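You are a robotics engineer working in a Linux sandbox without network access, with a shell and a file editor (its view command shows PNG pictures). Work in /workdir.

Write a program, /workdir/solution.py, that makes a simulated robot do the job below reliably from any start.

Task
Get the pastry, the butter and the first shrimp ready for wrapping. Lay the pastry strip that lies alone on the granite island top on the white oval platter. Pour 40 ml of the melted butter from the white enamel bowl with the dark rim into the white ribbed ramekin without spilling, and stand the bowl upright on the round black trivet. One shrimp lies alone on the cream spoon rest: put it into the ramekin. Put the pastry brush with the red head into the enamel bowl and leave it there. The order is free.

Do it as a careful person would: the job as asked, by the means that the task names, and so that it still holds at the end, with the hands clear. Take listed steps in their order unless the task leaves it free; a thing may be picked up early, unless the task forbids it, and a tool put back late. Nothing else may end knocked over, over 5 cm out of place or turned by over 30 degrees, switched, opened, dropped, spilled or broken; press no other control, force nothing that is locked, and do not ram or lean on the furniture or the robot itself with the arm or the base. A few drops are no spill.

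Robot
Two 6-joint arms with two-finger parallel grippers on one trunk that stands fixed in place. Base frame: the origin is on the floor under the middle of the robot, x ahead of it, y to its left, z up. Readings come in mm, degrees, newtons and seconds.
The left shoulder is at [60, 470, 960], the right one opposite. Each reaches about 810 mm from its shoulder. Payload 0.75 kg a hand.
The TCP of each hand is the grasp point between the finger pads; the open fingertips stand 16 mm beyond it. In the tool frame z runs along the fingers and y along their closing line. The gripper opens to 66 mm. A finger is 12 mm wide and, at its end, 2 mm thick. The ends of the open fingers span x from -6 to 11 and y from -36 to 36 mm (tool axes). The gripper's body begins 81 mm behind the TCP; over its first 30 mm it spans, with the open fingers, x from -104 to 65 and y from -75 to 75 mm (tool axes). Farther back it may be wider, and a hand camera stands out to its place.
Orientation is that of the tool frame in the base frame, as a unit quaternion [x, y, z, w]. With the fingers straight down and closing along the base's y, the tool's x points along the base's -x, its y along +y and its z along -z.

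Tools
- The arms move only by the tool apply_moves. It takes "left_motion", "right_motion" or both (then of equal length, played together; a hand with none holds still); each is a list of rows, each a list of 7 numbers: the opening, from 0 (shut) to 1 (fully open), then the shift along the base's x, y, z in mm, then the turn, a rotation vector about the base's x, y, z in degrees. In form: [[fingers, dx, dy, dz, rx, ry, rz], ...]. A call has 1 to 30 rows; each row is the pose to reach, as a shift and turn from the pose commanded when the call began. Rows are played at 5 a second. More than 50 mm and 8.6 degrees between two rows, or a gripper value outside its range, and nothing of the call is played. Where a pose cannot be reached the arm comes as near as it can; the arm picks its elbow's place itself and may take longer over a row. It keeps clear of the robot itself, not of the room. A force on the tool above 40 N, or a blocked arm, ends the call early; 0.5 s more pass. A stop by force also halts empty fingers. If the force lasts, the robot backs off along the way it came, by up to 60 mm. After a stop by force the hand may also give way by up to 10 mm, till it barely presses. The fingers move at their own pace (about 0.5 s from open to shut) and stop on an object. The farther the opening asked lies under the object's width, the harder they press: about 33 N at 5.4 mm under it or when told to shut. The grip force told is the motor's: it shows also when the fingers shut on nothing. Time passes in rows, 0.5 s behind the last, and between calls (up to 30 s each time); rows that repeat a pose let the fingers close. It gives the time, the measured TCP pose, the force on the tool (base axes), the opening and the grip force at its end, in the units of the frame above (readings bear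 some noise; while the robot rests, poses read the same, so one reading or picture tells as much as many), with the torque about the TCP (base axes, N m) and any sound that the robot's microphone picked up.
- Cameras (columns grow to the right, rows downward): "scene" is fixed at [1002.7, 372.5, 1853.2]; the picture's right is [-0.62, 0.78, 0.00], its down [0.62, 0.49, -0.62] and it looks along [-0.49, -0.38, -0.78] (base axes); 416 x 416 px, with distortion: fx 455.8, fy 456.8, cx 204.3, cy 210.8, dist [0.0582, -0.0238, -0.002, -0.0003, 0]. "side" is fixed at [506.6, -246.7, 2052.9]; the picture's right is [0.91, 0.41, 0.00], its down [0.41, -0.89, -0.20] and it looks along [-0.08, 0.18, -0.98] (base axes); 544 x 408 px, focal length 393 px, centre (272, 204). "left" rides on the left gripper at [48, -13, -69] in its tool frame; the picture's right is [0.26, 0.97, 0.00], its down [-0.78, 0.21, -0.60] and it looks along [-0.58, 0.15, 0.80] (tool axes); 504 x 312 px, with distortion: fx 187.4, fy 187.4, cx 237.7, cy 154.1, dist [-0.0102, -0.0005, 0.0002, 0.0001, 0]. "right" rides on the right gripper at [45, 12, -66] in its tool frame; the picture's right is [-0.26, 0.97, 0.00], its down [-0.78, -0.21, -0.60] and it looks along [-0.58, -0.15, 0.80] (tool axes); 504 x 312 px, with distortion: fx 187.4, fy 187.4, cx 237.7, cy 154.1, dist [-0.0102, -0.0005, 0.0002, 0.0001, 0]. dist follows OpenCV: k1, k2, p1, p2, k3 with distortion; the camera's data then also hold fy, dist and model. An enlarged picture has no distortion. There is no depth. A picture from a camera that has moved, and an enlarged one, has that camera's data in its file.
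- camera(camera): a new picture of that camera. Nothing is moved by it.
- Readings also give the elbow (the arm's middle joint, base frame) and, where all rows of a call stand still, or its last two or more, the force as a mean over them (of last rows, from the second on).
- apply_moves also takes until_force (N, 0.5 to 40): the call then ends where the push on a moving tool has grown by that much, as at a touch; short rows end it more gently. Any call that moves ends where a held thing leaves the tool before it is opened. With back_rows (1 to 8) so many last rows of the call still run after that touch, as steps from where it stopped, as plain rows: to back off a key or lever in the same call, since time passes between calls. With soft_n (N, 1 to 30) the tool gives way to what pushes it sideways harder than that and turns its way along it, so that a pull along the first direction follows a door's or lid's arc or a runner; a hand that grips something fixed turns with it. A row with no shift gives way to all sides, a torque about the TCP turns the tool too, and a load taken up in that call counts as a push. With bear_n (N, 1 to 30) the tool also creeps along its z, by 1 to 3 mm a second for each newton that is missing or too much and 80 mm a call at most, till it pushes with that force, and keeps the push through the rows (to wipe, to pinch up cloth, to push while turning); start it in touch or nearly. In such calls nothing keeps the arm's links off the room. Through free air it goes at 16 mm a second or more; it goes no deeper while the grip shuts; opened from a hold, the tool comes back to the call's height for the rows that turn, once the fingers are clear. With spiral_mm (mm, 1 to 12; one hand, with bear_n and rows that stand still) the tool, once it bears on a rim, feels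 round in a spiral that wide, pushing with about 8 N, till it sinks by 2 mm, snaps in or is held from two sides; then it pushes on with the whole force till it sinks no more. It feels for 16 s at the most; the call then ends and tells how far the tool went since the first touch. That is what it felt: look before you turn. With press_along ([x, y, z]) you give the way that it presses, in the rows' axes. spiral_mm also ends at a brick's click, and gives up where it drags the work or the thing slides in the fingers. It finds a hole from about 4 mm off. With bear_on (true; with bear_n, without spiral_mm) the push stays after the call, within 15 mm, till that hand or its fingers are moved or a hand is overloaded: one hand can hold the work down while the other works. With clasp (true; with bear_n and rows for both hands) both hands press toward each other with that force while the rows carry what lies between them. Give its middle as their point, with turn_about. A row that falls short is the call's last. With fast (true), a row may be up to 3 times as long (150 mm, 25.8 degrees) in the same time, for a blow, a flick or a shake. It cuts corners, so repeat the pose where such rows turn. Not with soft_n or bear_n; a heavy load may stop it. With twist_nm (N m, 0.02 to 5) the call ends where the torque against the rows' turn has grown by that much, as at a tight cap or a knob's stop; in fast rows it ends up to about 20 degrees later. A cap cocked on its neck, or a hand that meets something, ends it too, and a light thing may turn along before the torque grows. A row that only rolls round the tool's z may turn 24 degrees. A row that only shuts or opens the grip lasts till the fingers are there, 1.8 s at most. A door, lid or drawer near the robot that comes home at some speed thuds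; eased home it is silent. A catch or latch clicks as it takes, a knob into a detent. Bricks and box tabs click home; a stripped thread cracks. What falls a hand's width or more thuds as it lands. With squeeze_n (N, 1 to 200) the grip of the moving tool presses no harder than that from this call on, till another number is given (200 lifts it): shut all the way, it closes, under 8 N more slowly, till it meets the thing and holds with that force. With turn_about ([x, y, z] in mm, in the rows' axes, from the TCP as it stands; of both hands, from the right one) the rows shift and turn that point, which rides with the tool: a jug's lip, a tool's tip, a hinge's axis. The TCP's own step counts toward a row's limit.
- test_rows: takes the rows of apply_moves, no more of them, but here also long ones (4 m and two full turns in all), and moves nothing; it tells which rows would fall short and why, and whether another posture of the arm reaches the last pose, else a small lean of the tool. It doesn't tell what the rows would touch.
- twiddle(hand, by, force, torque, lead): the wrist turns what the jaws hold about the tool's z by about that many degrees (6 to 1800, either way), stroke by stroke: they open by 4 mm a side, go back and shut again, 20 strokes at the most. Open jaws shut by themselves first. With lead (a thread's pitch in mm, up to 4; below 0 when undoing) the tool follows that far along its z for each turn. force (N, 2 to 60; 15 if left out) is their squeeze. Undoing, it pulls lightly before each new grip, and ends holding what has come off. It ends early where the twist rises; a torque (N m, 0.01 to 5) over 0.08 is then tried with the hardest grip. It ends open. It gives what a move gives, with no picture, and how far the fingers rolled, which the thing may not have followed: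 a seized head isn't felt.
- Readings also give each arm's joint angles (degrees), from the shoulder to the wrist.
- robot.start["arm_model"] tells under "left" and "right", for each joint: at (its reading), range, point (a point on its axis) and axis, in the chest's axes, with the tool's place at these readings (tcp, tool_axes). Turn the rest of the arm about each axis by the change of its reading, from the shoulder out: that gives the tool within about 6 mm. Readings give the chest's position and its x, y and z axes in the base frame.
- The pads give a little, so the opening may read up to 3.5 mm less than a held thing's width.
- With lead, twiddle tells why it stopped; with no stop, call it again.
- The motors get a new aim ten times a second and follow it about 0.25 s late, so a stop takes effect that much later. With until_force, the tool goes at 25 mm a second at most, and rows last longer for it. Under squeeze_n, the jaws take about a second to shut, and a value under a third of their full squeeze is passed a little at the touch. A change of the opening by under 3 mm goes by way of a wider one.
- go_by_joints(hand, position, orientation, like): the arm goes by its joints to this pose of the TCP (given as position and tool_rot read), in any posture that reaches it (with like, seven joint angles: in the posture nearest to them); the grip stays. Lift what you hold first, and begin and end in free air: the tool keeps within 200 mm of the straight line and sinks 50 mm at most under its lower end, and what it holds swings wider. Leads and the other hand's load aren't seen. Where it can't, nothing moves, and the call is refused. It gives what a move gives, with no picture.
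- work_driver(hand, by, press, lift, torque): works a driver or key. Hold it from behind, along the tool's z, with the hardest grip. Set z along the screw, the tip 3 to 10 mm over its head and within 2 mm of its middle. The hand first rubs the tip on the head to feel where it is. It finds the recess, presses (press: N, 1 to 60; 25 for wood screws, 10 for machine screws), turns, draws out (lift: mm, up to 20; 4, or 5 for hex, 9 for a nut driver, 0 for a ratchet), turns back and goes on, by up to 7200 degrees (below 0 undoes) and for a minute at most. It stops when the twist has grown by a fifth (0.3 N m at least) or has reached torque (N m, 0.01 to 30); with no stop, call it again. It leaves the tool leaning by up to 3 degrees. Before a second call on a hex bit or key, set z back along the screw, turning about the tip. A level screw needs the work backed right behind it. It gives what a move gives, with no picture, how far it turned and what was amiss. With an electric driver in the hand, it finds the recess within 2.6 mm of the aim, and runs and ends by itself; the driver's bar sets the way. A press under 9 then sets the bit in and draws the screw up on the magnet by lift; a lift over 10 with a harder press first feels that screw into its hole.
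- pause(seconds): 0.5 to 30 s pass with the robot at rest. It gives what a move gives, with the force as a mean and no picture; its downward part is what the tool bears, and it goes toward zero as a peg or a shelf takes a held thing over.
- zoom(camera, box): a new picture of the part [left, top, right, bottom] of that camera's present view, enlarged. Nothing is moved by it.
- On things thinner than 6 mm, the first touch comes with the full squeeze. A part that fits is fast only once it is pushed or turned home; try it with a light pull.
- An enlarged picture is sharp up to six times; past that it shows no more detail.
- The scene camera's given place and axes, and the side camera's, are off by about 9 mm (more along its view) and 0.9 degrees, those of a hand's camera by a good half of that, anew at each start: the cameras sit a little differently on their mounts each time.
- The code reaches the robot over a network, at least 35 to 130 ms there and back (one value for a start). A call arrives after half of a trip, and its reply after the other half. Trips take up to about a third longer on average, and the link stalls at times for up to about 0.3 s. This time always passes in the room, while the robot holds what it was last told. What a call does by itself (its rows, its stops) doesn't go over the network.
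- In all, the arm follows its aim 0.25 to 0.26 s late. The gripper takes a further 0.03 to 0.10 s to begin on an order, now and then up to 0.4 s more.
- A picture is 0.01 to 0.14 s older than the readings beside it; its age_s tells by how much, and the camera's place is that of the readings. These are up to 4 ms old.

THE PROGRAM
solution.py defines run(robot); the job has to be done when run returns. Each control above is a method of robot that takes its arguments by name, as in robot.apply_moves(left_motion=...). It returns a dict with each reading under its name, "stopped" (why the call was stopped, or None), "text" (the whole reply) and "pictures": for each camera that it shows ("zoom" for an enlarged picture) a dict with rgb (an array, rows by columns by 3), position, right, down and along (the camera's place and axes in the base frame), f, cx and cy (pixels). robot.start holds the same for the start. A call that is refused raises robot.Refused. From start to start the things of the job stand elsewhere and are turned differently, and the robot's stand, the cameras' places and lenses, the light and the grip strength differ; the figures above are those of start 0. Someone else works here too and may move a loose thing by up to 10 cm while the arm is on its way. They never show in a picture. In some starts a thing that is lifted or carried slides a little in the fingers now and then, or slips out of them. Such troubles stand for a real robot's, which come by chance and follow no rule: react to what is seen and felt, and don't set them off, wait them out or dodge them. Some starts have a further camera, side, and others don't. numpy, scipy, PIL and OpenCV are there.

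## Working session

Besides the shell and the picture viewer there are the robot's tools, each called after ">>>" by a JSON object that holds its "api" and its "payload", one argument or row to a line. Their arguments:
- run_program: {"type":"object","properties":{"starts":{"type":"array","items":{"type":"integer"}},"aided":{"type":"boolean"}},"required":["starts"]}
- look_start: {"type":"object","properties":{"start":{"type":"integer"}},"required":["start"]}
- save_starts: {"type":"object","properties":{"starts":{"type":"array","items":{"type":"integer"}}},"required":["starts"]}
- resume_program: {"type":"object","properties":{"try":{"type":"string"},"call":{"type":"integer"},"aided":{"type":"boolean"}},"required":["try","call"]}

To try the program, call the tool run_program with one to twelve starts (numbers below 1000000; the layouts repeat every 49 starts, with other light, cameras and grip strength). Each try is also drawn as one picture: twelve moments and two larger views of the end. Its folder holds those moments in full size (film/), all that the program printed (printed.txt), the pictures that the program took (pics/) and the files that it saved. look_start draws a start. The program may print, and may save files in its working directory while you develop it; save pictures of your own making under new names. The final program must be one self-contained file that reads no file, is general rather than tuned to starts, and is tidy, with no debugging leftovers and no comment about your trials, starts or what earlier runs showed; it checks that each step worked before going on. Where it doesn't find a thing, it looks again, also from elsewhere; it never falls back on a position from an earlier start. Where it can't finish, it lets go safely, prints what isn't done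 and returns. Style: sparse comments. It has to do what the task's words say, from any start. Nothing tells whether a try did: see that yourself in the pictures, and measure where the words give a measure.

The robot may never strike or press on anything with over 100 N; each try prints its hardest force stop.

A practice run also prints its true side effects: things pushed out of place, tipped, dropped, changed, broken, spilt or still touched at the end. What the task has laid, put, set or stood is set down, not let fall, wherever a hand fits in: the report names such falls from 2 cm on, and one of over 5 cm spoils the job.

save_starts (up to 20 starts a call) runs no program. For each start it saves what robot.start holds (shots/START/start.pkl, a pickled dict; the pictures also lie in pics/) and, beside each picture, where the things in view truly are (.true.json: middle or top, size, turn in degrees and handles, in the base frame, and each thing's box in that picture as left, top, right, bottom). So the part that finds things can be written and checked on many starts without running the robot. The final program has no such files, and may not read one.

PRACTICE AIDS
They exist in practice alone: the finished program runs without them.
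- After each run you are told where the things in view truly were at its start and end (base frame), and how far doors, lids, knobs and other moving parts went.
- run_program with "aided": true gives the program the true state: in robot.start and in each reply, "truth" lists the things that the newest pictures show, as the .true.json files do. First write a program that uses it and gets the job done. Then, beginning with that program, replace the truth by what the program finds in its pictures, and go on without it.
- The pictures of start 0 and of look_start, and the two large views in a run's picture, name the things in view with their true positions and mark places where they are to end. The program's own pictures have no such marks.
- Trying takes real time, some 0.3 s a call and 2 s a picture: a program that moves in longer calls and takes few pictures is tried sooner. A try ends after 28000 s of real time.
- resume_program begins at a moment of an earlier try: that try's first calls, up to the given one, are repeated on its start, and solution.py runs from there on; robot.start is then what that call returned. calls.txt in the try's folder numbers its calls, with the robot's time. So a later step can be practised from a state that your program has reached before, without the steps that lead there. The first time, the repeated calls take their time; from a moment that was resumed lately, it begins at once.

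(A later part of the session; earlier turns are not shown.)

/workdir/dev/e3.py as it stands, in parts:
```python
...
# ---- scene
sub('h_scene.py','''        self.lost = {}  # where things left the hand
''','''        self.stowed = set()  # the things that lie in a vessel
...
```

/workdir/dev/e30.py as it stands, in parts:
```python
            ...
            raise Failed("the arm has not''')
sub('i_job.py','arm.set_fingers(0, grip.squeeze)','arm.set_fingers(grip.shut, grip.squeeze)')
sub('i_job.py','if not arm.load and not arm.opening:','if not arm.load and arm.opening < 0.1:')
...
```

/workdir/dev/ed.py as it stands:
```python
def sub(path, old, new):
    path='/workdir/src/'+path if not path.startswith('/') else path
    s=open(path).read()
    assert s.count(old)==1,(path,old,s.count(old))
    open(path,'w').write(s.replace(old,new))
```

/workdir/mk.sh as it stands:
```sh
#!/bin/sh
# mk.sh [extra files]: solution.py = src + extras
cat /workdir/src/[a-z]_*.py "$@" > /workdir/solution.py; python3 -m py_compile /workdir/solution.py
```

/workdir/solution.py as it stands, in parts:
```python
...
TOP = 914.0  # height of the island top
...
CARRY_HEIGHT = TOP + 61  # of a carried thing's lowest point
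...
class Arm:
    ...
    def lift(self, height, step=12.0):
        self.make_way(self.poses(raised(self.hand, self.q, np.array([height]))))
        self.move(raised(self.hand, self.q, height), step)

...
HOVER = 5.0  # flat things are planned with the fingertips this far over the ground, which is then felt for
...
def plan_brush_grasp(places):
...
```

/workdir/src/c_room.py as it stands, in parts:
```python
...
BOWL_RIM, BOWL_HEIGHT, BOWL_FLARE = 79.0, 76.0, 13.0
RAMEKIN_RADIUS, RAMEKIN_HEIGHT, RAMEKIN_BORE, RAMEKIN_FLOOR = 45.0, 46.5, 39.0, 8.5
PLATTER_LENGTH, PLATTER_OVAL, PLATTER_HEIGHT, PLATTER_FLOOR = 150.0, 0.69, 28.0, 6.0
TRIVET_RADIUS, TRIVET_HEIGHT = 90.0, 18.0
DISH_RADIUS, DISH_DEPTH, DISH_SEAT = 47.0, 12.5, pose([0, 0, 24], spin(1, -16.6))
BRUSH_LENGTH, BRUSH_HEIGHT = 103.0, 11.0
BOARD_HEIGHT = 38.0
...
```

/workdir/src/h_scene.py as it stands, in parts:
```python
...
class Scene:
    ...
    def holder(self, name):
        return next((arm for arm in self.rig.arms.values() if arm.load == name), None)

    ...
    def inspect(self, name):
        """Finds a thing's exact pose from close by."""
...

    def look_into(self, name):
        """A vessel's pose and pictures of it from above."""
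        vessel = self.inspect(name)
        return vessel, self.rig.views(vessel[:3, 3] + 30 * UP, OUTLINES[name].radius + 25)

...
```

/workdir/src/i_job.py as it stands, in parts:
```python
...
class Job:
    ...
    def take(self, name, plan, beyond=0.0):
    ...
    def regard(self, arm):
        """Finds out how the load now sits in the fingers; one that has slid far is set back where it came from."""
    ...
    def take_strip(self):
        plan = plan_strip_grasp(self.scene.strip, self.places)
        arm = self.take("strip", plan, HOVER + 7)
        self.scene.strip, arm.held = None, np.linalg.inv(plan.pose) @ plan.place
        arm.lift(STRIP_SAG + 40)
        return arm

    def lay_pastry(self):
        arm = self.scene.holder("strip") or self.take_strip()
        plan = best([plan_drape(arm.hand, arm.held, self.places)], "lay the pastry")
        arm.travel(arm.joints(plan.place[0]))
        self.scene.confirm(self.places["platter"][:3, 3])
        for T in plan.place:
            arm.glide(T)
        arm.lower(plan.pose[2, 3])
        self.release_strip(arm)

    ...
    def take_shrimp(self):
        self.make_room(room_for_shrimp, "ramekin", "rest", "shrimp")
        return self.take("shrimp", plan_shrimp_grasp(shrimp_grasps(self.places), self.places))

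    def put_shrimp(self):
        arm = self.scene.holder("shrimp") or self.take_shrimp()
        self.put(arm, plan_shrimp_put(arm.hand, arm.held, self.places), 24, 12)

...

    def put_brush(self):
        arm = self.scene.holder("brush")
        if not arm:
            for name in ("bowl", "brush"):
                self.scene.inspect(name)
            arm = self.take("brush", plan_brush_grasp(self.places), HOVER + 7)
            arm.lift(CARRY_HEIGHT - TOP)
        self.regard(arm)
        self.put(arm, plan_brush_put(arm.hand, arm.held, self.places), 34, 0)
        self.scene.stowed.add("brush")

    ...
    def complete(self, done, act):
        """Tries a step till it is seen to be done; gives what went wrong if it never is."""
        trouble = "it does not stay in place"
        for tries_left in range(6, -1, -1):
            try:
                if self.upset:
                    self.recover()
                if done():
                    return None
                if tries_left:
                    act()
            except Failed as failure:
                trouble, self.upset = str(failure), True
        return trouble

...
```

```bash
cd /workdir; grep -n "" runs/038_start216/dev.txt | grep -v "point_camera\|stays(\|measure" | awk -F'[][]' '{split($2,a," "); if ((a[1]>=267 && a[1]<=310) || (a[1]>=440 && a[1]<=680)) print}' | cut -c1-210 | head -60
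```

```text
91:[277 400.8]    lower(right 914.00) -> 999.67 <[ 623.1 -220.6  999.7] x-13 z136/16> w4.3 q[  26.   26.   76.  -11.   34. -144.] e[ 0.5 -1.7 -0.1  0.1  0.1 -0.2] F[-2.1, -2.8, -3.1] 
92:[278 402.2]    set_fingers(right 44) -> None <[ 621.  -217.1  999.1] x-13 z136/16> w44.3 q[  26.   26.   76.  -10.   35. -144.] e[ 0.1 -1.7  0.   0.  -0.2 -0.1] F[-1.7, -2.1, -2.3] 
93:[279 404.4]    FAILED in regard the bowl has slid in the fingers
94:[279 404.4]  > recover()
95:[295 421.9]    search(bowl views:sc,sc,sc,sc,si,si,si,si,le,ri) -> ((<[ 649.9 -141.9  914. ] x0 z0/0>, 0.88))  
97:[295 421.9]    search(ramekin views:sc,sc,sc,sc,si,si,si,si,le,ri) -> ((<[568.3 -24.6 914. ] x0 z0/0>, 0.95), (<[678.5  31.9 914. ] x0 z0/0>, 0.36))  
102:[295 421.9]  > pour_butter()
104:[300 430.6]    inspect(trivet) -> <[ 428.4 -103.4  914. ] x0 z0/0> (0.91, 1.00) TRUE [429.0, -102.0, 923.0] 89.0 0 
106:[305 437.9]    inspect(ramekin) -> <[567.9 -24.7 914. ] x0 z0/0> (0.95, 1.00) TRUE [569.0, -23.0, 937.0] -96.0 0 
108:[310 443.1]    inspect(bowl) -> <[ 650.  -141.8  914. ] x0 z0/0> (0.87, 1.00) TRUE [650.0, -140.0, 953.0] 155.0 0 
109:[310 443.1]    room_for_pouring({..}) -> [567.9 -24.7 914. ]  
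110:[310 443.1]    > take(bowl Plan(-1.3 right <[ 650.  -215.2  974.4] x-11 z138/15> | <[ 650.  -141.8  914. ] x-90 z0/0>))
176:[446 605.8]  inspect(bowl) -> <[429.1 -99.3 932. ] x-90 z0/0> (0.78, 1.00) TRUE [430.0, -98.0, 971.0] 163.0 0 
177:[446 605.8]  bowl_stands() -> True  
178:[446 605.8]  shrimp_in() -> False  
179:[446 605.8]  > put_shrimp()
181:[451 611.5]    inspect(ramekin) -> <[568.  -24.6 914. ] x0 z0/0> (0.78, 1.00) TRUE [569.0, -23.0, 937.0] -96.0 0 
183:[456 615.9]    inspect(rest) -> <[687.6  29.5 914. ] x2 z0/0> (0.94, 1.00)  
184:[466 615.9]    search(shrimp views:sc,sc,sc,sc,si,si,si,si,le,ri) -> ((<[683.7  31.6 933.2] x5 z17/-178>, 0.86), (<[675.   25.9 930.5] x-32 z17/-178>, 0.66), (<[688.6  44.  934.7] x41 z17/-178>, 0.55), (<[6
186:[471 621.8]    inspect(shrimp) -> <[683.7  31.7 933.2] x5 z17/-178> (0.89, 1.00) TRUE [684.0, 33.0, 932.0]   
187:[471 621.8]    room_for_shrimp({..}) -> [568.  -24.6 914. ]  9s
188:[471 621.8]    > take(shrimp Plan(-16.5 left <[682.9  55.8 947.2] x92 z126/-34> | <[686.3  30.4 934. ] x14 z17/-178>))
189:[472 633.6]      set_fingers(left 30) -> None <[ 588.6   94.1 1040.3] x-70 z134/-38> w30.1 q[ -35.   31.   61.   -2.   43. -152.] e[ 0.1 -0.7 -0.3  0.1  0.1  0.1] F[-13.5, 8.7, -2.8] 
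199:[484 649.4]      approach(left <[682.9  55.8 947.2] x92 z126/-34>) -> None err [-0.3 -0.6  0.7] <[682.6  55.2 972.9] x90 z124/-34> w30.1 q[-34.  56.  33.   1.  36.  39.] e[-0.1 -0.8  0.3 -0.3 -0.6 -0.1] F[-
200:[489 655.0]      lower(left 947.20) -> 947.87 <[682.6  54.2 947.9] x91 z125/-34> w30.1 q[-34.  58.  33.   1.  35.  39.] e[-0.  -0.9 -0.6 -0.1  0.3 -0.1] F[14.4, -9.3, 4.8] 
201:[490 657.6]      set_fingers(left 0 5) -> None <[682.2  54.7 947.6] x91 z126/-34> w0.9 q[-34.  58.  33.   1.  35.  39.] e[-0.  -1.  -0.3 -0.2 -0.4 -0.1] F[-17.9, 12.7, -0.2] 
202:[490 657.6]      FAILED in take the fingers missed the shrimp
203:[490 657.6]  > recover()
204:[491 659.5]    set_fingers(left 30) -> None <[682.1  55.  946. ] x91 z126/-34> w29.8 q[-34.  58.  33.   1.  35.  39.] e[-0.  -0.9 -0.7 -0.3  0.  -0.1] F[20.0, -12.9, 2.2] 
211:[509 682.1]  shrimp_in() -> False  
212:[509 682.1]  > put_shrimp()
214:[514 691.1]    inspect(ramekin) -> <[568.  -24.8 914. ] x0 z0/0> (0.76, 1.00) TRUE [569.0, -23.0, 937.0] -96.0 0 
216:[519 698.2]    inspect(rest) -> <[687.7  30.1 914. ] x2 z0/0> (0.93, 1.00)  
217:[529 698.2]    search(shrimp views:sc,sc,sc,sc,si,si,si,si,le,ri) -> ((<[684.2  31.1 933.3] x3 z17/-178>, 0.79), (<[671.6  26.3 929.5] x-48 z17/-178>, 0.58), (<[690.3  49.1 935.3] x51 z17/-178>, 0.52), (<[6
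219:[534 703.7]    inspect(shrimp) -> <[683.6  30.4 933.1] x2 z17/-178> (0.83, 1.00) TRUE [684.0, 32.0, 932.0]   
220:[534 703.7]    room_for_shrimp({..}) -> [497.3  46.  914. ]  7s
221:[534 703.7]    > move_ramekin([497.3  46.  914. ])
222:[534 703.7]      > take(ramekin Plan(-6.9 left <[582.2  15.6 960.9] x-30 z140/-30> | <[568.  -24.8 914. ] x0 z0/0>))
223:[535 713.3]        set_fingers(left 30) -> None <[ 612.5  114.6 1043.6] x-86 z133/-53> w29.8 q[ -27.   35.   53.  -23.   51. -122.] e[ 0.1 -0.8 -0.3 -0.1  0.1 -0. ] F[-7.1, 2.4, -1.3] 
237:[551 736.6]        approach(left <[582.2  15.6 960.9] x-30 z140/-30>) -> None err [0.6 0.1 2.9] <[582.5  16.  988.7] x-30 z138/-30> w29.8 q[-44.  48.  39.  12.  53. 163.] e[ 0.  -0.7  0.3 -0.4 -0.6  0. ] F[
238:[559 745.2]        lower(left 960.89) -> 957.77 <[581.6  16.  957.8] x-30 z140/-30> w29.8 q[-44.  50.  40.  12.  52. 163.] e[ 0.  -0.4 -0.9 -0.2 -0.1  0.1] F[-24.3, 24.2, -5.3] 
239:[560 747.0]        set_fingers(left 0 200) -> None <[580.8  14.3 958.5] x-29 z140/-30> w6.5 q[-44.  50.  40.  12.  52. 162.] e[ 0.1 -0.5 -0.8 -0.1  0.   0.6] F[-12.0, 11.1, -0.2] 
240:[560 747.0]      < take -> left  
241:[578 772.8]      lower(left 952.49) -> 958.76 <[510.5  85.5 958.8] x-27 z140/-31> w6.2 q[-43.  25.  83.  16.  34. 155.] e[-0.3 -1.9 -0.3  0.1  0.3  0.4] F[8.8, -6.7, -2.1] 
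242:[579 775.0]      set_fingers(left 30) -> None <[510.3  85.3 958.9] x-27 z140/-31> w30.1 q[-43.  25.  83.  16.  34. 155.] e[-0.4 -1.9 -0.3  0.4  0.3  0.4] F[-1.7, 1.3, -1.1] 
244:[586 780.8]    inspect(ramekin) -> <[494.4  47.  914. ] x0 z0/0> (0.75, 1.00) TRUE [495.0, 49.0, 937.0] -103.0 0 
246:[592 786.1]    inspect(rest) -> <[687.7  29.9 914. ] x0 z0/0> (0.85, 1.00)  
248:[598 790.6]    inspect(shrimp) -> <[683.9  31.  933.2] x2 z17/-178> (0.82, 1.00) TRUE [684.0, 32.0, 932.0]   
249:[598 790.6]    > take(shrimp Plan(-11.4 left <[666.4  22.5 941.4] x169 z119/-18> | <[689.5  26.1 934.8] x-31 z17/-178>))
250:[599 794.5]      set_fingers(left 30) -> None <[ 590.6   82.3 1051.2] x-4 z134/-37> w30.1 q[-36.  33.  55.   0.  46. 157.] e[ 0.1 -0.5 -0.6 -0.2 -0.3  0.1] F[-21.8, 15.7, -7.7] 
258:[614 815.7]      approach(left <[666.4  22.5 941.4] x169 z119/-18>) -> None err [-0.5 -0.5 -1.6] <[666.   21.8 964.7] x170 z118/-19> w30.1 q[-42.  59.  32.  39.  35. -48.] e[-0.  -0.6 -0.6 -0.2 -0.3  0.4] F
259:[621 823.2]      lower(left 941.42) -> 939.84 <[665.6  20.7 939.8] x168 z119/-19> w30.1 q[-42.  61.  32.  39.  35. -48.] e[-0.  -0.7 -0.6 -0.1 -0.  -0. ] F[-22.4, 23.1, 2.4] 
260:[622 826.0]      set_fingers(left 0 5) -> None <[665.9  20.  939.2] x168 z119/-19> w14.3 q[-42.  62.  31.  38.  35. -47.] e[-0.  -1.   0.   0.4 -0.3 -0.5] F[-15.1, 16.1, 2.2] 
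261:[622 826.0]    < take -> left  
262:[622 826.0]    > put(left Plan(-2.5 left <[489.6  37.8 972.8] x-169 z143/-68> | <[499.7  38.5 950.3] x-30 z42/38>) 24 12)
272:[637 847.6]      approach(left <[489.6  37.8 972.8] x-169 z143/-68>) -> None err [ 0.4  0.2 -0.7] <[489.2  38.7 997. ] x-168 z141/-66> w13.9 q[-40.  29.  69. -21.  49. -39.] e[-0.2 -0.4 -1.1  0.2  0.1 -0.3]
273:[648 859.2]      lower(left 960.78) -> 960.19 <[490.2  35.4 960.2] x-169 z144/-68> w13.9 q[-40.  33.  68. -20.  49. -39.] e[-0.  -0.4 -0.6 -0.   0.1 -0.1] F[-10.0, 8.2, -0.5] 
274:[649 860.8]      set_fingers(left 24) -> None <[490.6  35.3 960.3] x-169 z144/-68> w23.9 q[-40.  33.  68. -20.  49. -39.] e[-0.  -0.4 -0.6 -0.   0.2 -0.4] F[-5.4, 3.9, -2.7] 
276:[656 868.9]  inspect(ramekin) -> <[494.3  47.1 914. ] x0 z0/0> (0.80, 1.00) TRUE [495.0, 49.0, 937.0] -103.0 0 
277:[660 868.9]  shrimp_in() -> True  
```

```bash
cd /workdir; for r in 037_start69 037_start167 037_start196 037_start980; do echo $r; grep -A22 "> take(shrimp" runs/$r/dev.txt | grep "take(shrimp\|lower\|set_fingers(left 0\|approach" | head -4 | cut -c1-200; done
```

```text
037_start69
[383 447.3]    > take(shrimp Plan(-17.7 left <[686.1  53.6 947.2] x91 z125/-34> | <[689.2  28.3 934. ] x13 z17/-180>))
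[402 479.6]      approach(left <[686.1  53.6 947.2] x91 z125/-34>) -> None err [-0.8 -1.5  3.7] <[685.3  52.1 975.9] x90 z123/-35> w29.6 q[-33.  58.  29.  -0.  37.  40.] e[ 0.  -1.1  0.8 -0.3 -0.7  0.
[412 489.5]      lower(left 947.22) -> 945.40 <[684.9  52.5 945.4] x92 z126/-35> w29.6 q[-33.  60.  30.  -1.  37.  40.] e[ 0.  -0.8  0.  -0.2 -0.5  0.3] F[-30.3, 20.1, -1.1] 
[413 492.1]      set_fingers(left 0 5) -> None <[684.9  52.5 945. ] x92 z126/-35> w4.4 q[-33.  60.  30.  -0.  37.  40.] e[ 0.  -0.9  0.  -0.3 -0.5  0.3] F[-12.5, 7.4, 1.8] 
037_start167
[381 454.6]    > take(shrimp Plan(-16.5 left <[683.8  54.5 947.2] x91 z125/-35> | <[686.9  29.1 934. ] x13 z17/180>))
[397 486.7]      approach(left <[683.8  54.5 947.2] x91 z125/-35>) -> None err [-1.4 -2.6 -5.8] <[682.5  51.9 966.4] x91 z124/-35> w30.1 q[-34.  57.  31.  -0.  36.  40.] e[ 0.1 -1.2  0.4 -0.2 -0.9 -0.
[402 492.1]      lower(left 947.18) -> 947.00 <[682.8  51.1 947. ] x92 z125/-35> w30.1 q[-34.  59.  31.  -1.  36.  40.] e[-0.  -1.1  0.3  0.2 -0.6 -0.1] F[-20.2, 11.6, -0.8] 
[403 494.7]      set_fingers(left 0 5) -> None <[683.2  51.3 946.3] x92 z125/-35> w4.5 q[-34.  59.  31.  -1.  36.  40.] e[-0.  -1.3  0.5  0.2 -0.7 -0.2] F[-13.1, 8.4, 0.0] 
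037_start196
[401 494.1]    > take(shrimp Plan(-16.2 left <[680.   61.8 944.4] x-85 z128/-32> | <[683.6  33.1 934. ] x14 z17/180>))
[418 529.1]      approach(left <[680.   61.8 944.4] x-85 z128/-32>) -> None err [0.1 0.6 5.9] <[680.2  62.3 975.3] x-86 z125/-31> w30.0 q[ -34.   55.   34.    4.   36. -145.] e[-0.  -3.3 -0.5  0.1 -0.
[427 540.0]      lower(left 944.44) -> 943.97 <[680.2  62.9 944. ] x-85 z128/-31> w30.0 q[ -34.   57.   34.    4.   36. -145.] e[-0.  -0.4 -0.8 -0.2 -0.   0.2] F[-30.5, 20.3, -2.0] 
[428 542.9]      set_fingers(left 0 5) -> None <[680.4  62.5 943.6] x-85 z128/-31> w5.1 q[ -34.   57.   34.    4.   36. -145.] e[ 0.1 -0.6 -0.5 -0.2 -0.   0.3] F[-17.8, 12.5, -0.6] 
037_start980
[527 661.9]    > take(shrimp Plan(-11.9 left <[664.1  24.7 941.6] x173 z119/-16> | <[687.   29.3 934.9] x-28 z17/-178>))
[541 681.5]      approach(left <[664.1  24.7 941.6] x173 z119/-16>) -> None err [ 0.1 -0.7  0.5] <[664.3  23.9 967. ] x175 z117/-16> w30.0 q[-43.  59.  33.  42.  35. -55.] e[ 0.2 -3.7 -0.2  0.5 -0.4 -
[546 687.3]      lower(left 941.59) -> 941.95 <[666.7  23.3 941.9] x173 z118/-16> w30.0 q[-43.  61.  32.  44.  34. -56.] e[ 0.1 -1.4 -0.1 -0.8  0.5  0.2] F[19.4, -22.3, 3.2] 
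[547 689.5]      set_fingers(left 0 5) -> None <[666.3  24.5 945.6] x174 z118/-16> w15.3 q[-43.  61.  32.  42.  35. -55.] e[ 0.1 -1.3  0.8  0.6 -0.9 -0.7] F[-13.6, 13.9, 2.1] 
```

```bash
cd /workdir; cat > /tmp/e.py <<'E'
from ed import sub
sub('h_scene.py','''    def look_into(self, name):''','''    def require(self, name):
        if name not in self.places:
            self.inspect(name)

    def look_into(self, name):''')
sub('i_job.py','''        arm = self.scene.holder("strip") or self.take_strip()
''','''        self.scene.require("platter")
        arm = self.scene.holder("strip") or self.take_strip()
''')
sub('i_job.py','''        arm = self.scene.holder("shrimp") or self.take_shrimp()
''','''        self.scene.require("ramekin")
        arm = self.scene.holder("shrimp") or self.take_shrimp()
''')
sub('i_job.py','''        arm = self.scene.holder("brush")
        if not arm:
            for name in ("bowl", "brush"):
                self.scene.inspect(name)
            arm = self.take("brush", plan_brush_grasp(self.places), HOVER + 7)
            arm.lift(CARRY_HEIGHT - TOP)
        self.regard(arm)
''','''        self.scene.require("bowl")
        arm = self.scene.holder("brush") or self.take_brush()
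        self.regard(arm)
''')
sub('i_job.py','''    def put_brush(self):
''','''    def take_brush(self):
        for name in ("bowl", "brush"):
            self.scene.inspect(name)
        arm = self.take("brush", plan_brush_grasp(self.places), HOVER + 7)
        arm.lift(CARRY_HEIGHT - TOP)
        return arm

    def put_brush(self):
''')
sub('i_job.py','''            except Failed as failure:
''','''            except (Failed, ValueError) as failure:  # a fit to a useless picture can raise ValueError
''')
E
cd dev; python3 -c "import sys; sys.path.insert(0,'.'); exec(open('/tmp/e.py').read())"; cd ..; ./mk.sh; awk 'length>125{print FILENAME": "FNR": "length}' src/*.py; python3 - <<'E'
import ast,re,collections
s=open('/workdir/solution.py').read(); t=ast.parse(s)
names=collections.Counter(re.findall(r'[A-Za-z_]\w*',s))
defs=set()
for n in ast.walk(t):
    if isinstance(n,(ast.FunctionDef,ast.ClassDef)): defs.add(n.name)
    if isinstance(n,ast.Name) and isinstance(n.ctx,ast.Store): defs.add(n.id)
    if isinstance(n,ast.Attribute) and isinstance(n.ctx,ast.Store): defs.add(n.attr)
    if isinstance(n,ast.arg): defs.add(n.arg)
    if isinstance(n,(ast.Import,ast.ImportFrom)):
        for a in n.names: defs.add(a.asname or a.name)
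print('once:',[d for d in defs if names[d]<2])
E
cat src/d_view.py | sed -n 1,234p
```

```text
once: ['DISH_DEPTH', 'RAMEKIN_RADIUS', 'BRUSH_HEIGHT', 'PLATTER_HEIGHT']


# ---------------------------------------------------------------- pictures

class View:
    """A picture with its camera; T is the camera's pose (right, down, along)."""

    def __init__(self, picture, name):
        self.name, self.rgb = name, np.ascontiguousarray(picture["rgb"])
        u, _, vt = np.linalg.svd(np.array([picture[k] for k in ("right", "down", "along")], float).T)
        self.told = pose(picture["position"], u @ vt)
        self.T = self.told
        self.f = np.array([picture["f"], picture.get("fy", picture["f"])], float)
        self.centre = np.array([picture["cx"], picture["cy"]], float) - 0.5
        self.dist = np.array(picture.get("dist", np.zeros(5)), float)
        self.size = np.array(self.rgb.shape[1::-1])
        self.q, self.hidden, self.colours = None, np.zeros(self.rgb.shape[:2], np.uint8), None

    @property
    def eye(self):
        return self.T[:3, 3]

    def rays(self, points):
        d = (points - self.eye) @ self.T[:3, :3]
        return d[..., :2] / np.maximum(d[..., 2:], 1e-3)

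    def project(self, points):
        n = np.clip(self.rays(points), -3, 3)
        x, y = n[..., 0], n[..., 1]
        k1, k2, p1, p2, k3 = self.dist
        r = np.minimum(x * x + y * y, 3)
        return self.centre + self.f * np.stack([x * k + 2 * p1 * x * y + p2 * (r + 2 * x * x),
                                                y * k + 2 * p2 * x * y + p1 * (r + 2 * y * y)], -1)

    def sample(self, points, image=None):
        """The picture's values at a grid of points, and which of them it shows."""
        u = self.project(points).astype(np.float32)
        inside = ((u > 1) & (u < self.size - 2)).all(-1)
        inside &= cv2.remap(self.hidden, u[..., 0], u[..., 1], cv2.INTER_NEAREST) == 0
        return cv2.remap(self.rgb if image is None else image, u[..., 0], u[..., 1], cv2.INTER_LINEAR), inside

    def pixel_size(self, points):
        return ((points - self.eye) @ self.T[:3, 2]) / self.f[0]

    def coarseness(self, points):
        """The length on a level surface that one pixel covers."""
        d = self.eye - points
        return self.pixel_size(points) * np.linalg.norm(d, axis=-1) / np.maximum(d[..., 2], 1)

    def mask_hull(self, points):
        points = points[self.pixel_size(points) * self.f[0] > 6]
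        if len(points):
            hull = cv2.convexHull(self.project(points).astype(np.int32))
            cv2.fillConvexPoly(self.hidden, hull, 1)
            cv2.polylines(self.hidden, [hull], True, 1, int(np.clip(3 / self.pixel_size(points).mean(), 1, 40)))

    def cover(self, name, T):
        """Marks the pixels that a thing covers."""
        for skin in SHAPES[name].skins:
            self.mask_hull(carry(T, skin))

    def apart_from(self, places):
        view = copy.copy(self)
        view.hidden = self.hidden.copy()
        for name, T in places.items():
            view.cover(name, T)
        return view

    def hide(self, hand, T, width):
        """Marks the pixels that an arm covers."""
        for finger in finger_points(width):
            self.mask_hull(carry(T, finger))
        if hand != self.name:
            centres, radii = arm_balls(hand, T)
            centres, radii = np.r_[centres, link_points(centres[-1], SHOULDER[hand], 8)], np.r_[radii, [55] * 8]
            for u, size, radius in zip(self.project(centres), self.pixel_size(centres), radii):
                if size * self.f[0] > 2 * radius:
                    cv2.circle(self.hidden, (int(u[0]), int(u[1])), int((radius + 5) / size), 1, -1)

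    def tints(self, points):
        """Lightness, red over green and green over blue, as logarithms, at a grid of points."""
        if self.colours is None:
            size = (self.eye[2] - TOP) / self.f[0]
            r, g, b = np.log(blur(self.rgb, np.clip(0.4 / size, 0.4, 3)) + 4).transpose(2, 0, 1)
            self.colours = np.dstack([(r + g + b) / 3, r - g, g - b])
        return self.sample(points, self.colours)


def on_plane(T, rays, z=TOP):
    d = np.c_[rays, np.ones(len(rays))] @ T[:3, :3].T
    return T[:3, 3] + d * ((z - T[2, 3]) / d[:, 2])[:, None]


class Grid:
    """A level raster: rows run along x, columns along y."""

    def __init__(self, low, high, step):
        self.low, self.step = np.array(low[:2], float), step
        self.xy = np.stack(np.meshgrid(np.arange(low[0], high[0], step), np.arange(low[1], high[1], step),
                                       indexing="ij"), -1)
        self.shape = self.xy.shape[:2]

    def at(self, z):
        return np.dstack([self.xy, np.full(self.shape, z)])

    def place(self, cells, z=TOP):
        xy = self.low + self.step * np.asarray(cells, float)
        return np.concatenate([xy, np.full(xy.shape[:-1] + (1,), z)], -1)

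    def mosaic(self, views, z=TOP):
        image, shown = np.zeros(self.shape + (3,), np.uint8), np.zeros(self.shape, bool)
        points = self.at(z)
        for view in views:
            part, inside = view.sample(points)
            image[inside] = part[inside]
            shown |= inside
        return image, shown


def blur(image, sigma):
    return cv2.GaussianBlur(np.asarray(image, np.float32), (0, 0), sigma)


def disc(radius):
    return cv2.getStructuringElement(cv2.MORPH_ELLIPSE, (2 * int(radius) + 1,) * 2)


# ---------------------------------------------------------------- calibration on the granite's pattern

ISLAND = Grid((200, -750), (860, 620), 1.5)


def speckle(image, shown):
    grey, weight = np.log(image.mean(2) + 12) * shown, shown.astype(np.float32)
    fine, coarse = (blur(grey, s) / np.maximum(blur(weight, s), 1e-3) for s in (1, 5))
    return (fine - coarse) * weight


def peak_offset(a, b, c):
    return (a - c) / (2 * (a - 2 * b + c) - 1e-9)


def match_patches(a, shown_a, b, shown_b, reach, spacing, tolerance, half=11):
    """Pairs of places on the top that show the same patch of stone in two rasters."""
    whole = cv2.erode(shown_a.astype(np.uint8), np.ones((2 * half + 1,) * 2, np.uint8), borderValue=0)
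    pairs = []
    for i, j in np.argwhere((whole & shown_b)[::spacing, ::spacing]) * spacing:
        patch = a[i - half:i + half + 1, j - half:j + half + 1]
        weak, strong = np.linalg.eigvalsh(np.cov(np.reshape(np.gradient(patch), (2, -1))))
        if patch.std() < 0.03 or weak < 0.15 * strong:
            continue
        i0, j0 = max(0, i - half - reach), max(0, j - half - reach)
        fit = cv2.matchTemplate(b[i0:i + half + reach + 1, j0:j + half + reach + 1], patch, cv2.TM_CCOEFF_NORMED)
        y, x = np.unravel_index(fit.argmax(), fit.shape)
        if fit[y, x] > 0.6 and 0 < y < fit.shape[0] - 1 and 0 < x < fit.shape[1] - 1:
            pairs.append([[i, j], [i0 + half + y + peak_offset(*fit[y - 1:y + 2, x]),
                                   j0 + half + x + peak_offset(*fit[y, x - 1:x + 2])]])
    if len(pairs) < 15:
        return None
    here, there = ISLAND.place(pairs).transpose(1, 0, 2)
    mask = cv2.findHomography(here[:, :2], there[:, :2], cv2.RANSAC, tolerance, maxIters=4000)[1]
    if mask is None or mask.sum() < 15:
        return None
    return here[mask.ravel() > 0], there[mask.ravel() > 0]


def tie(views, chart, reference, rough):
    """Rays of one camera and of the reference camera that meet on the top."""
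    view = views[0]
    for reach, spacing, tolerance in [(50, 14, 4.0), (5, 12, 1.5)] if rough else [(5, 12, 1.0)]:
        image, shown = ISLAND.mosaic(views)
        points = ISLAND.at(TOP)
        slant = np.linalg.norm(points - view.eye, axis=-1) / (view.eye[2] - TOP)
        shown &= view.pixel_size(points) * slant < 4.5
        pairs = match_patches(speckle(image, shown), shown, *chart, reach, spacing, tolerance)
        if pairs is None:
            return None
        rays, start = view.rays(pairs[0]), view.T

        def misfit(x):
            return np.r_[(on_plane(start @ nudge(x), rays) - pairs[1])[:, :2].ravel(), x / 20]

        moved = start @ nudge(least_squares(misfit, np.zeros(6), loss="soft_l1").x)
        for each in views:
            each.T = moved
    keep = np.linspace(0, len(rays) - 1, min(len(rays), 50 if view.q is not None else 200)).astype(int)
    return view, rays[keep], reference, reference.rays(pairs[1])[keep]


class Calibration:
    """The joints' zero errors and the errors of every camera's mount."""

    def __init__(self, fixed):
        self.mount = {name: np.zeros(6) for name in (*fixed, *HANDS)}
        self.zero = {hand: np.zeros(6) for hand in HANDS}

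    def correction(self, hand, q):
        """Turns a pose as read at the joint angles q into the true one."""
        return forward(hand, q + self.zero[hand]) @ np.linalg.inv(forward(hand, q))

    def camera_pose(self, view):
        T = view.told @ nudge(self.mount[view.name])
        return T if view.q is None else self.correction(view.name, view.q) @ T

    def fit(self, fixed, shots):
        """Fits them to the fixed cameras' tiles and the hands' shots; gives how many shots of each hand were of use."""
        groups = sorted(fixed.values(), key=lambda tiles: -unit(tiles[0].eye - MIDDLE)[2]) + [[shot] for shot in shots]
        arrays = list(self.mount.values()) + list(self.zero.values())
        spread = np.concatenate([[7, 7, 7, .6, .6, .6]] * len(fixed) + [[4, 4, 4, .35, .35, .35]] * 2
                                + [[.7, .4, .5, 2.5, 2, 2.5]] * 2)

        def assign(x):
            for array, values in zip(arrays, x.reshape(-1, 6)):
                array[:] = values

        def misfit(x):
            assign(x)
            poses, parts = {views[0]: self.camera_pose(views[0]) for views in groups}, [x / spread]
            for view, rays, reference, known in ties:
                d = (on_plane(poses[reference], known) - poses[view][:3, 3]) @ poses[view][:3, :3]
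                parts.append(((d[:, :2] / d[:, 2:] - rays) / (0.0005 if view.q is None else 0.004)).ravel())
            return np.concatenate(parts)

        for rough in (True, False):
            ties = []
            for k, tiles in enumerate(groups[:len(fixed)]):
                image, shown = ISLAND.mosaic(tiles)
                chart = speckle(image, shown), shown
                ties += filter(None, (tie(views, chart, tiles[0], rough) for views in groups[k + 1:]))
            assign(least_squares(misfit, np.concatenate(arrays), loss="soft_l1", f_scale=2, x_scale=spread).x)
            for view in itertools.chain(*groups):
                view.T = self.camera_pose(view)
        return {hand: len({view for view, *_ in ties if view.name == hand}) for hand in HANDS}
```

```bash
cd /workdir; sed -n 1,87p src/e_sight.py; sed -n 121,218p src/e_sight.py
```

```text
# ---------------------------------------------------------------- finding things by their outlines

LIGHTER, DARKER = np.array([8.0, 0, 0]), np.array([-4.0, 0, 0])
REDDER, GREYER = np.array([0, 4.0, -1.5]), np.array([0, -12.0, -16])
BLACKER, WOODIER, CREAMIER = np.array([-1.0, -4, -4]), np.array([0, 4.0, 6]), np.array([0, -26.0, 20])
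SLIDES, TURNS = [50, 50, 0, 0, 0, 0], [50, 50, 0, 0, 0, 20]
SLIPS = {"bowl": [8, 4, 8, 4, 12, 4], "brush": [6, 1, 6, 0.5, 8, 1]}  # between the fingers


def edges(line, colour):
    """Rows of point, direction and colour for a line that has more of that colour on its left."""
    return np.c_[line, unit(np.gradient(np.asarray(line, float), axis=0)), np.tile(colour, (len(line), 1))]


def band(spine, half_width, colour):
    """The two long edges of a band that has more of that colour than its surroundings."""
    side = unit(np.cross(np.gradient(spine, axis=0), UP)) * np.reshape(half_width, (-1, 1))
    return np.r_[edges(spine + side, colour), edges((spine - side)[::-1], colour)]


def patches(more, less, colour):
    """Rows of two points, the first of which has more of that colour."""
    return np.c_[more, less, np.tile(colour, (len(more), 1))]


def resampled(line, count):
    line = np.asarray(line, float)
    run = np.r_[0, np.cumsum(np.linalg.norm(np.diff(line, axis=0), axis=1))]
    return np.stack([np.interp(np.linspace(0, run[-1], count), run, c) for c in line.T], -1)


class Outline:
    """How a thing looks in its own frame, the turns to try and how freely it can shift and turn."""

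    def __init__(self, lines, areas=(), turns=(0,), freedom=SLIDES):
        self.points, self.tangents, self.colours = np.split(np.concatenate(lines), 3, axis=1)
        self.normals = unit(np.cross(self.tangents, UP))
        pairs = np.concatenate([np.c_[self.points - 2.2 * self.normals, self.points + 2.2 * self.normals, self.colours],
                                *areas])
        self.pairs, self.contrasts = pairs[:, :6].reshape(-1, 2, 3), pairs[:, 6:]
        self.turns, self.freedom = turns, freedom
        self.radius = np.linalg.norm(self.pairs[..., :2], axis=-1).max()

    def candidates(self, views, ground, reach, count=4, step=2.0):
        """The poses on the plane ground, within reach of its origin, that suit the pictures best."""
        margin = int(self.radius / step) + 2
        grid = Grid(-np.array(reach) - margin * step, np.array(reach) + margin * step, step)
        rows, columns = np.array(grid.shape) - 2 * margin
        heights = self.pairs[..., 2].mean(1)
        layers, which = np.unique(np.c_[np.round((heights - heights[0]) / 4) * 4 + heights[0], self.contrasts],
                                  axis=0, return_inverse=True)
        totals, seen = np.zeros((len(self.turns), rows, columns), np.float32), np.ones((rows, columns))
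        offsets = np.round(self.pairs @ np.swapaxes(spin(2, self.turns), 1, 2)[:, None] / step).astype(int) + margin
        for group in cameras(views):
            for k, (z, *colour) in enumerate(layers):
                tints = tint_map(group, carry(ground, grid.at(z)))
                image = (tints @ colour).astype(np.float32)
                if np.isnan(image).all():
                    break
                seen += blur(np.isfinite(image), margin / 2)[margin:-margin, margin:-margin] / len(layers)
                for total, pairs in zip(totals, offsets[:, which.ravel() == k]):
                    for (i, j, _), (m, n, _) in pairs:
                        rise = image[i:i + rows, j:j + columns] - image[m:m + rows, n:n + columns]
                        total += np.clip(cv2.patchNaNs(rise, 0), -1, 1)
        best = totals.max(0) / np.sqrt(seen)
        for _ in range(count):
            i, j = np.unravel_index(best.argmax(), best.shape)
            yield ground @ pose(grid.place([i + margin, j + margin], 0), spin(2, self.turns[totals[:, i, j].argmax()]))
            cv2.circle(best, (int(j), int(i)), 8, 0, -1)

    def nearest_edges(self, view, T, reach):
        """Which edges the picture shows near their expected place, and the planes of sight through them."""
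        points, normals = carry(T, self.points), self.normals @ T[:3, :3].T
        shifts, t = np.arange(-reach - 5, reach + 5.1, 0.5), np.arange(-5, 5.1, 0.5)
        tints, shown = view.tints(points[:, None] + shifts[:, None] * normals[:, None])
        kernel = -t * np.exp(-(t / np.clip(0.6 * view.pixel_size(points).mean(), 1, 2)) ** 2 / 2)
        rise = cv2.filter2D((tints * self.colours[:, None]).sum(-1), -1, kernel[None] / kernel[t < 0].sum())
        k = (rise * np.exp(-(shifts / reach) ** 2))[:, 10:-10].argmax(1) + 10
        a, b, c = (rise[range(len(k)), k + d] for d in (-1, 0, 1))
        found = points + normals * (shifts[k] + np.clip(peak_offset(a, b, c), -1, 1) / 2)[:, None]
        across, size = unit(np.cross(self.tangents @ T[:3, :3].T, found - view.eye)), view.pixel_size(found)
        good = shown.all(1) & (b > 0.4) & (size < 3.5 * abs((across * normals).sum(1)))
        across /= np.hypot(0.5, 0.5 * size)[:, None] * (1.5 if view.q is None else 1)
        return np.flatnonzero(good), across[good], (across * found).sum(1)[good]



def tint_map(views, points):
    """The tints at a grid of points, from the pictures of one camera; NaN where they show nothing clearly."""
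    image = np.full(points.shape, np.nan, np.float32)
    for view in views:
        tints, shown = view.tints(points)
        shown &= view.coarseness(points) < 3.5
        image[shown] = tints[shown]
    return image


def brush_outline():
    def line(a, b, count):
        return np.linspace([*a, 7], [*b, 7], count)

    head = line((52, 0), (96, 0), 8)
    lines = [band(line((48, 0), (99, 0), 8), 18.5, REDDER), edges(line((103, -14), (103, 14), 6), REDDER),
             edges(line((44, 10), (44, -10), 8), REDDER), edges(line((-104, 5), (-104, -5), 3), WOODIER),
             band(line((-95, 0), (20, 0), 14), np.interp(range(14), [7, 13], [9.5, 11.5]), WOODIER)]
    return Outline(lines, [patches(head, head + [0, y, 0], REDDER / 2) for y in (-26, 26)], range(0, 360, 3), TURNS)


def rest_outline():
    rim, inner, outer = (carry(DISH_SEAT, ring(r, -0.5, 48)[3:-2]) for r in (DISH_RADIUS, 41, 56))
    handle = carry(DISH_SEAT, np.linspace([54, 0, 0], [80, 0, 0], 8))
    return Outline([edges(rim, LIGHTER), band(handle, 13, LIGHTER)], [patches(inner[::2], outer[::2], CREAMIER)],
                   range(-30, 31, 6), TURNS)


def shrimp_outline():
    side = unit(np.cross(np.gradient(SHRIMP, axis=0), UP))
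    cap = SHRIMP[0] + heading(np.linspace(130, 230, 5)) * [8, 11, 0]
    return Outline([band(SHRIMP, SHRIMP_WIDTH / 2, GREYER), edges(cap, GREYER)],
                   [patches(SHRIMP, SHRIMP + s * (SHRIMP_WIDTH[:, None] / 2 + 4) * side, GREYER) for s in (-1, 1)],
                   range(0, 360, 8), TURNS)


SHRIMP = resampled(np.c_[[-23, -14, -4, 5, 11, 13, 12, 8, 3], [-14.5, -14, -12, -8, 0, 9, 18, 27, 32], [0] * 9], 14)
SHRIMP_WIDTH = np.interp(range(14), [0, 2, 5, 11, 13], [21, 24, 22, 17, 11])
OUTLINES = {
    "bowl": Outline([edges(ring(77, 76, 48), -DARKER), edges(ring(81.5, 75, 48), DARKER)],
                    [patches(ring(69, 76, 96), ring(78.5, 77, 96), LIGHTER / 2)]),
    "ramekin": Outline([edges(ring(40.5, 46.5, 36), -LIGHTER), edges(ring(45, 46, 36), LIGHTER)],
                       [patches(ring(30, 46.5, 18), ring(58, 46.5, 18), GREYER / 2)]),
    "trivet": Outline([edges(ring(TRIVET_RADIUS, 14), BLACKER)], [patches(ring(86, 17, 36), ring(99, 17, 36), BLACKER)]),
    "platter": Outline([edges(ring(PLATTER_LENGTH, 27) * [1, PLATTER_OVAL, 1], LIGHTER)], (), range(0, 180, 6), TURNS),
    "rest": rest_outline(),
    "brush": brush_outline(),
    "shrimp": shrimp_outline(),
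}
SHRIMP_MIDDLE = np.array([-8.0, 6, 0])  # of the smallest circle round it


# ---------------------------------------------------------------- finding things by their colour

def cameras(views):
    """The pictures, grouped by the place that they were taken from."""
    return [list(group) for _, group in itertools.groupby(views, lambda view: tuple(view.eye))]


def without_glare(view, rest):
    """A copy in which whatever is in the spoon rest's dish is either plain cream or plain shrimp."""
    rim = carry(rest @ DISH_SEAT, ring(42, -3))
    tints, shown = view.tints(rim[None])
    if shown.sum() < 10:
        return view
    cream, dish, view = np.median(tints[shown], 0), np.zeros_like(view.hidden), copy.copy(view)
    cv2.fillConvexPoly(dish, cv2.convexHull(view.project(rim).astype(np.int32)), 1)
    light, red, green = (view.colours[dish > 0] - cream).T
    grey = np.clip(30 * (red / 2 - green - np.maximum(light, 0) / 3) - 0.6, 0, 1) * (light < 0.28)
    view.colours = view.colours.copy()
    view.colours[dish > 0] = cream + grey[:, None] * [0, -0.02, -0.06]
    return view


def largest_patch(mask, gap_cells):
    mask = cv2.morphologyEx(mask.astype(np.uint8), cv2.MORPH_OPEN, disc(2))
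    count, labels, sizes, _ = cv2.connectedComponentsWithStats(cv2.dilate(mask, disc(gap_cells)))
    return (mask > 0) & (labels == 1 + sizes[1:, cv2.CC_STAT_AREA].argmax()) if count > 1 else mask > 0


def pastry_in(views, points, stone):
    """Which of a grid of points some picture shows as pastry, and which it shows at all."""
    pastry, shown = np.zeros((2, *points.shape[:2]), bool)
    for group in cameras(views):
        _, red, green = np.moveaxis(tint_map(group, points) - stone[group[0].name], -1, 0)
        yellow = blur(np.nan_to_num(green - 1.3 * red), 1)
        pastry |= (yellow > 0.055) & (green > 0) & (green < 0.25) & (red < 0.05)
        shown |= np.isfinite(red)
    return pastry, shown


def long_axis(points):
    return np.append(np.linalg.eigh(np.cov(points[:, :2].T))[1][:, 1], 0)


def strip_ends(points, inset):
```

```bash
cd /workdir; cat > /tmp/e.py <<'E'
from ed import sub
sub('c_room.py','RAMEKIN_RADIUS, RAMEKIN_HEIGHT, RAMEKIN_BORE, RAMEKIN_FLOOR = 45.0, 46.5, 39.0, 8.5','RAMEKIN_HEIGHT, RAMEKIN_BORE, RAMEKIN_FLOOR = 46.5, 39.0, 8.5')
sub('c_room.py','PLATTER_LENGTH, PLATTER_OVAL, PLATTER_HEIGHT, PLATTER_FLOOR = 150.0, 0.69, 28.0, 6.0','PLATTER_LENGTH, PLATTER_OVAL, PLATTER_FLOOR = 150.0, 0.69, 6.0')
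sub('c_room.py','DISH_RADIUS, DISH_DEPTH, DISH_SEAT = 47.0, 12.5, pose','DISH_RADIUS, DISH_SEAT = 47.0, pose')
sub('c_room.py','BRUSH_LENGTH, BRUSH_HEIGHT = 103.0, 11.0','BRUSH_LENGTH = 103.0')
E
cd dev; python3 -c "import sys; sys.path.insert(0,'.'); exec(open('/tmp/e.py').read())"; cd ..; head -12 dev/dry.py; (time timeout 400 python3 dev/dry.py 3) 2>&1 | tail -6; ./mk.sh; grep -n "open(\|pickle\|print(" solution.py; md5sum solution.py; cp -r src old/src9
```

```text
# kinematic dry run with perception stubbed by the truth
import sys,os,pickle,glob
sys.path.insert(0,'/workdir')
G=globals()
for _f in sorted(glob.glob('/workdir/src/[a-z]_*.py')): exec(compile(open(_f).read(),_f,'exec'))
from tools_tab import truth
exec(open('/workdir/dev/truthworld.py').read())
def told(rd,h): return pose(rd[h+'_position'],Rotation.from_quat(rd[h+'_tool_rot']).as_matrix())
class Fake:
    class Refused(Exception): pass
    def __init__(s,n):
        s.start=pickle.load(open(f'/workdir/shots/{n}/start.pkl','rb'))
t 545.6999999999994 calls 397 fails [] ml 38.9
545.6999999999994 397

real	0m31.294s
user	0m30.963s
sys	0m0.394s
1950:            print("Not done: the whole job (the top cannot be surveyed).")
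1955:                print(f"Not done: {step} ({trouble}).")
3efa8cf090b3fd2c29089669ae528c0a  solution.py
```

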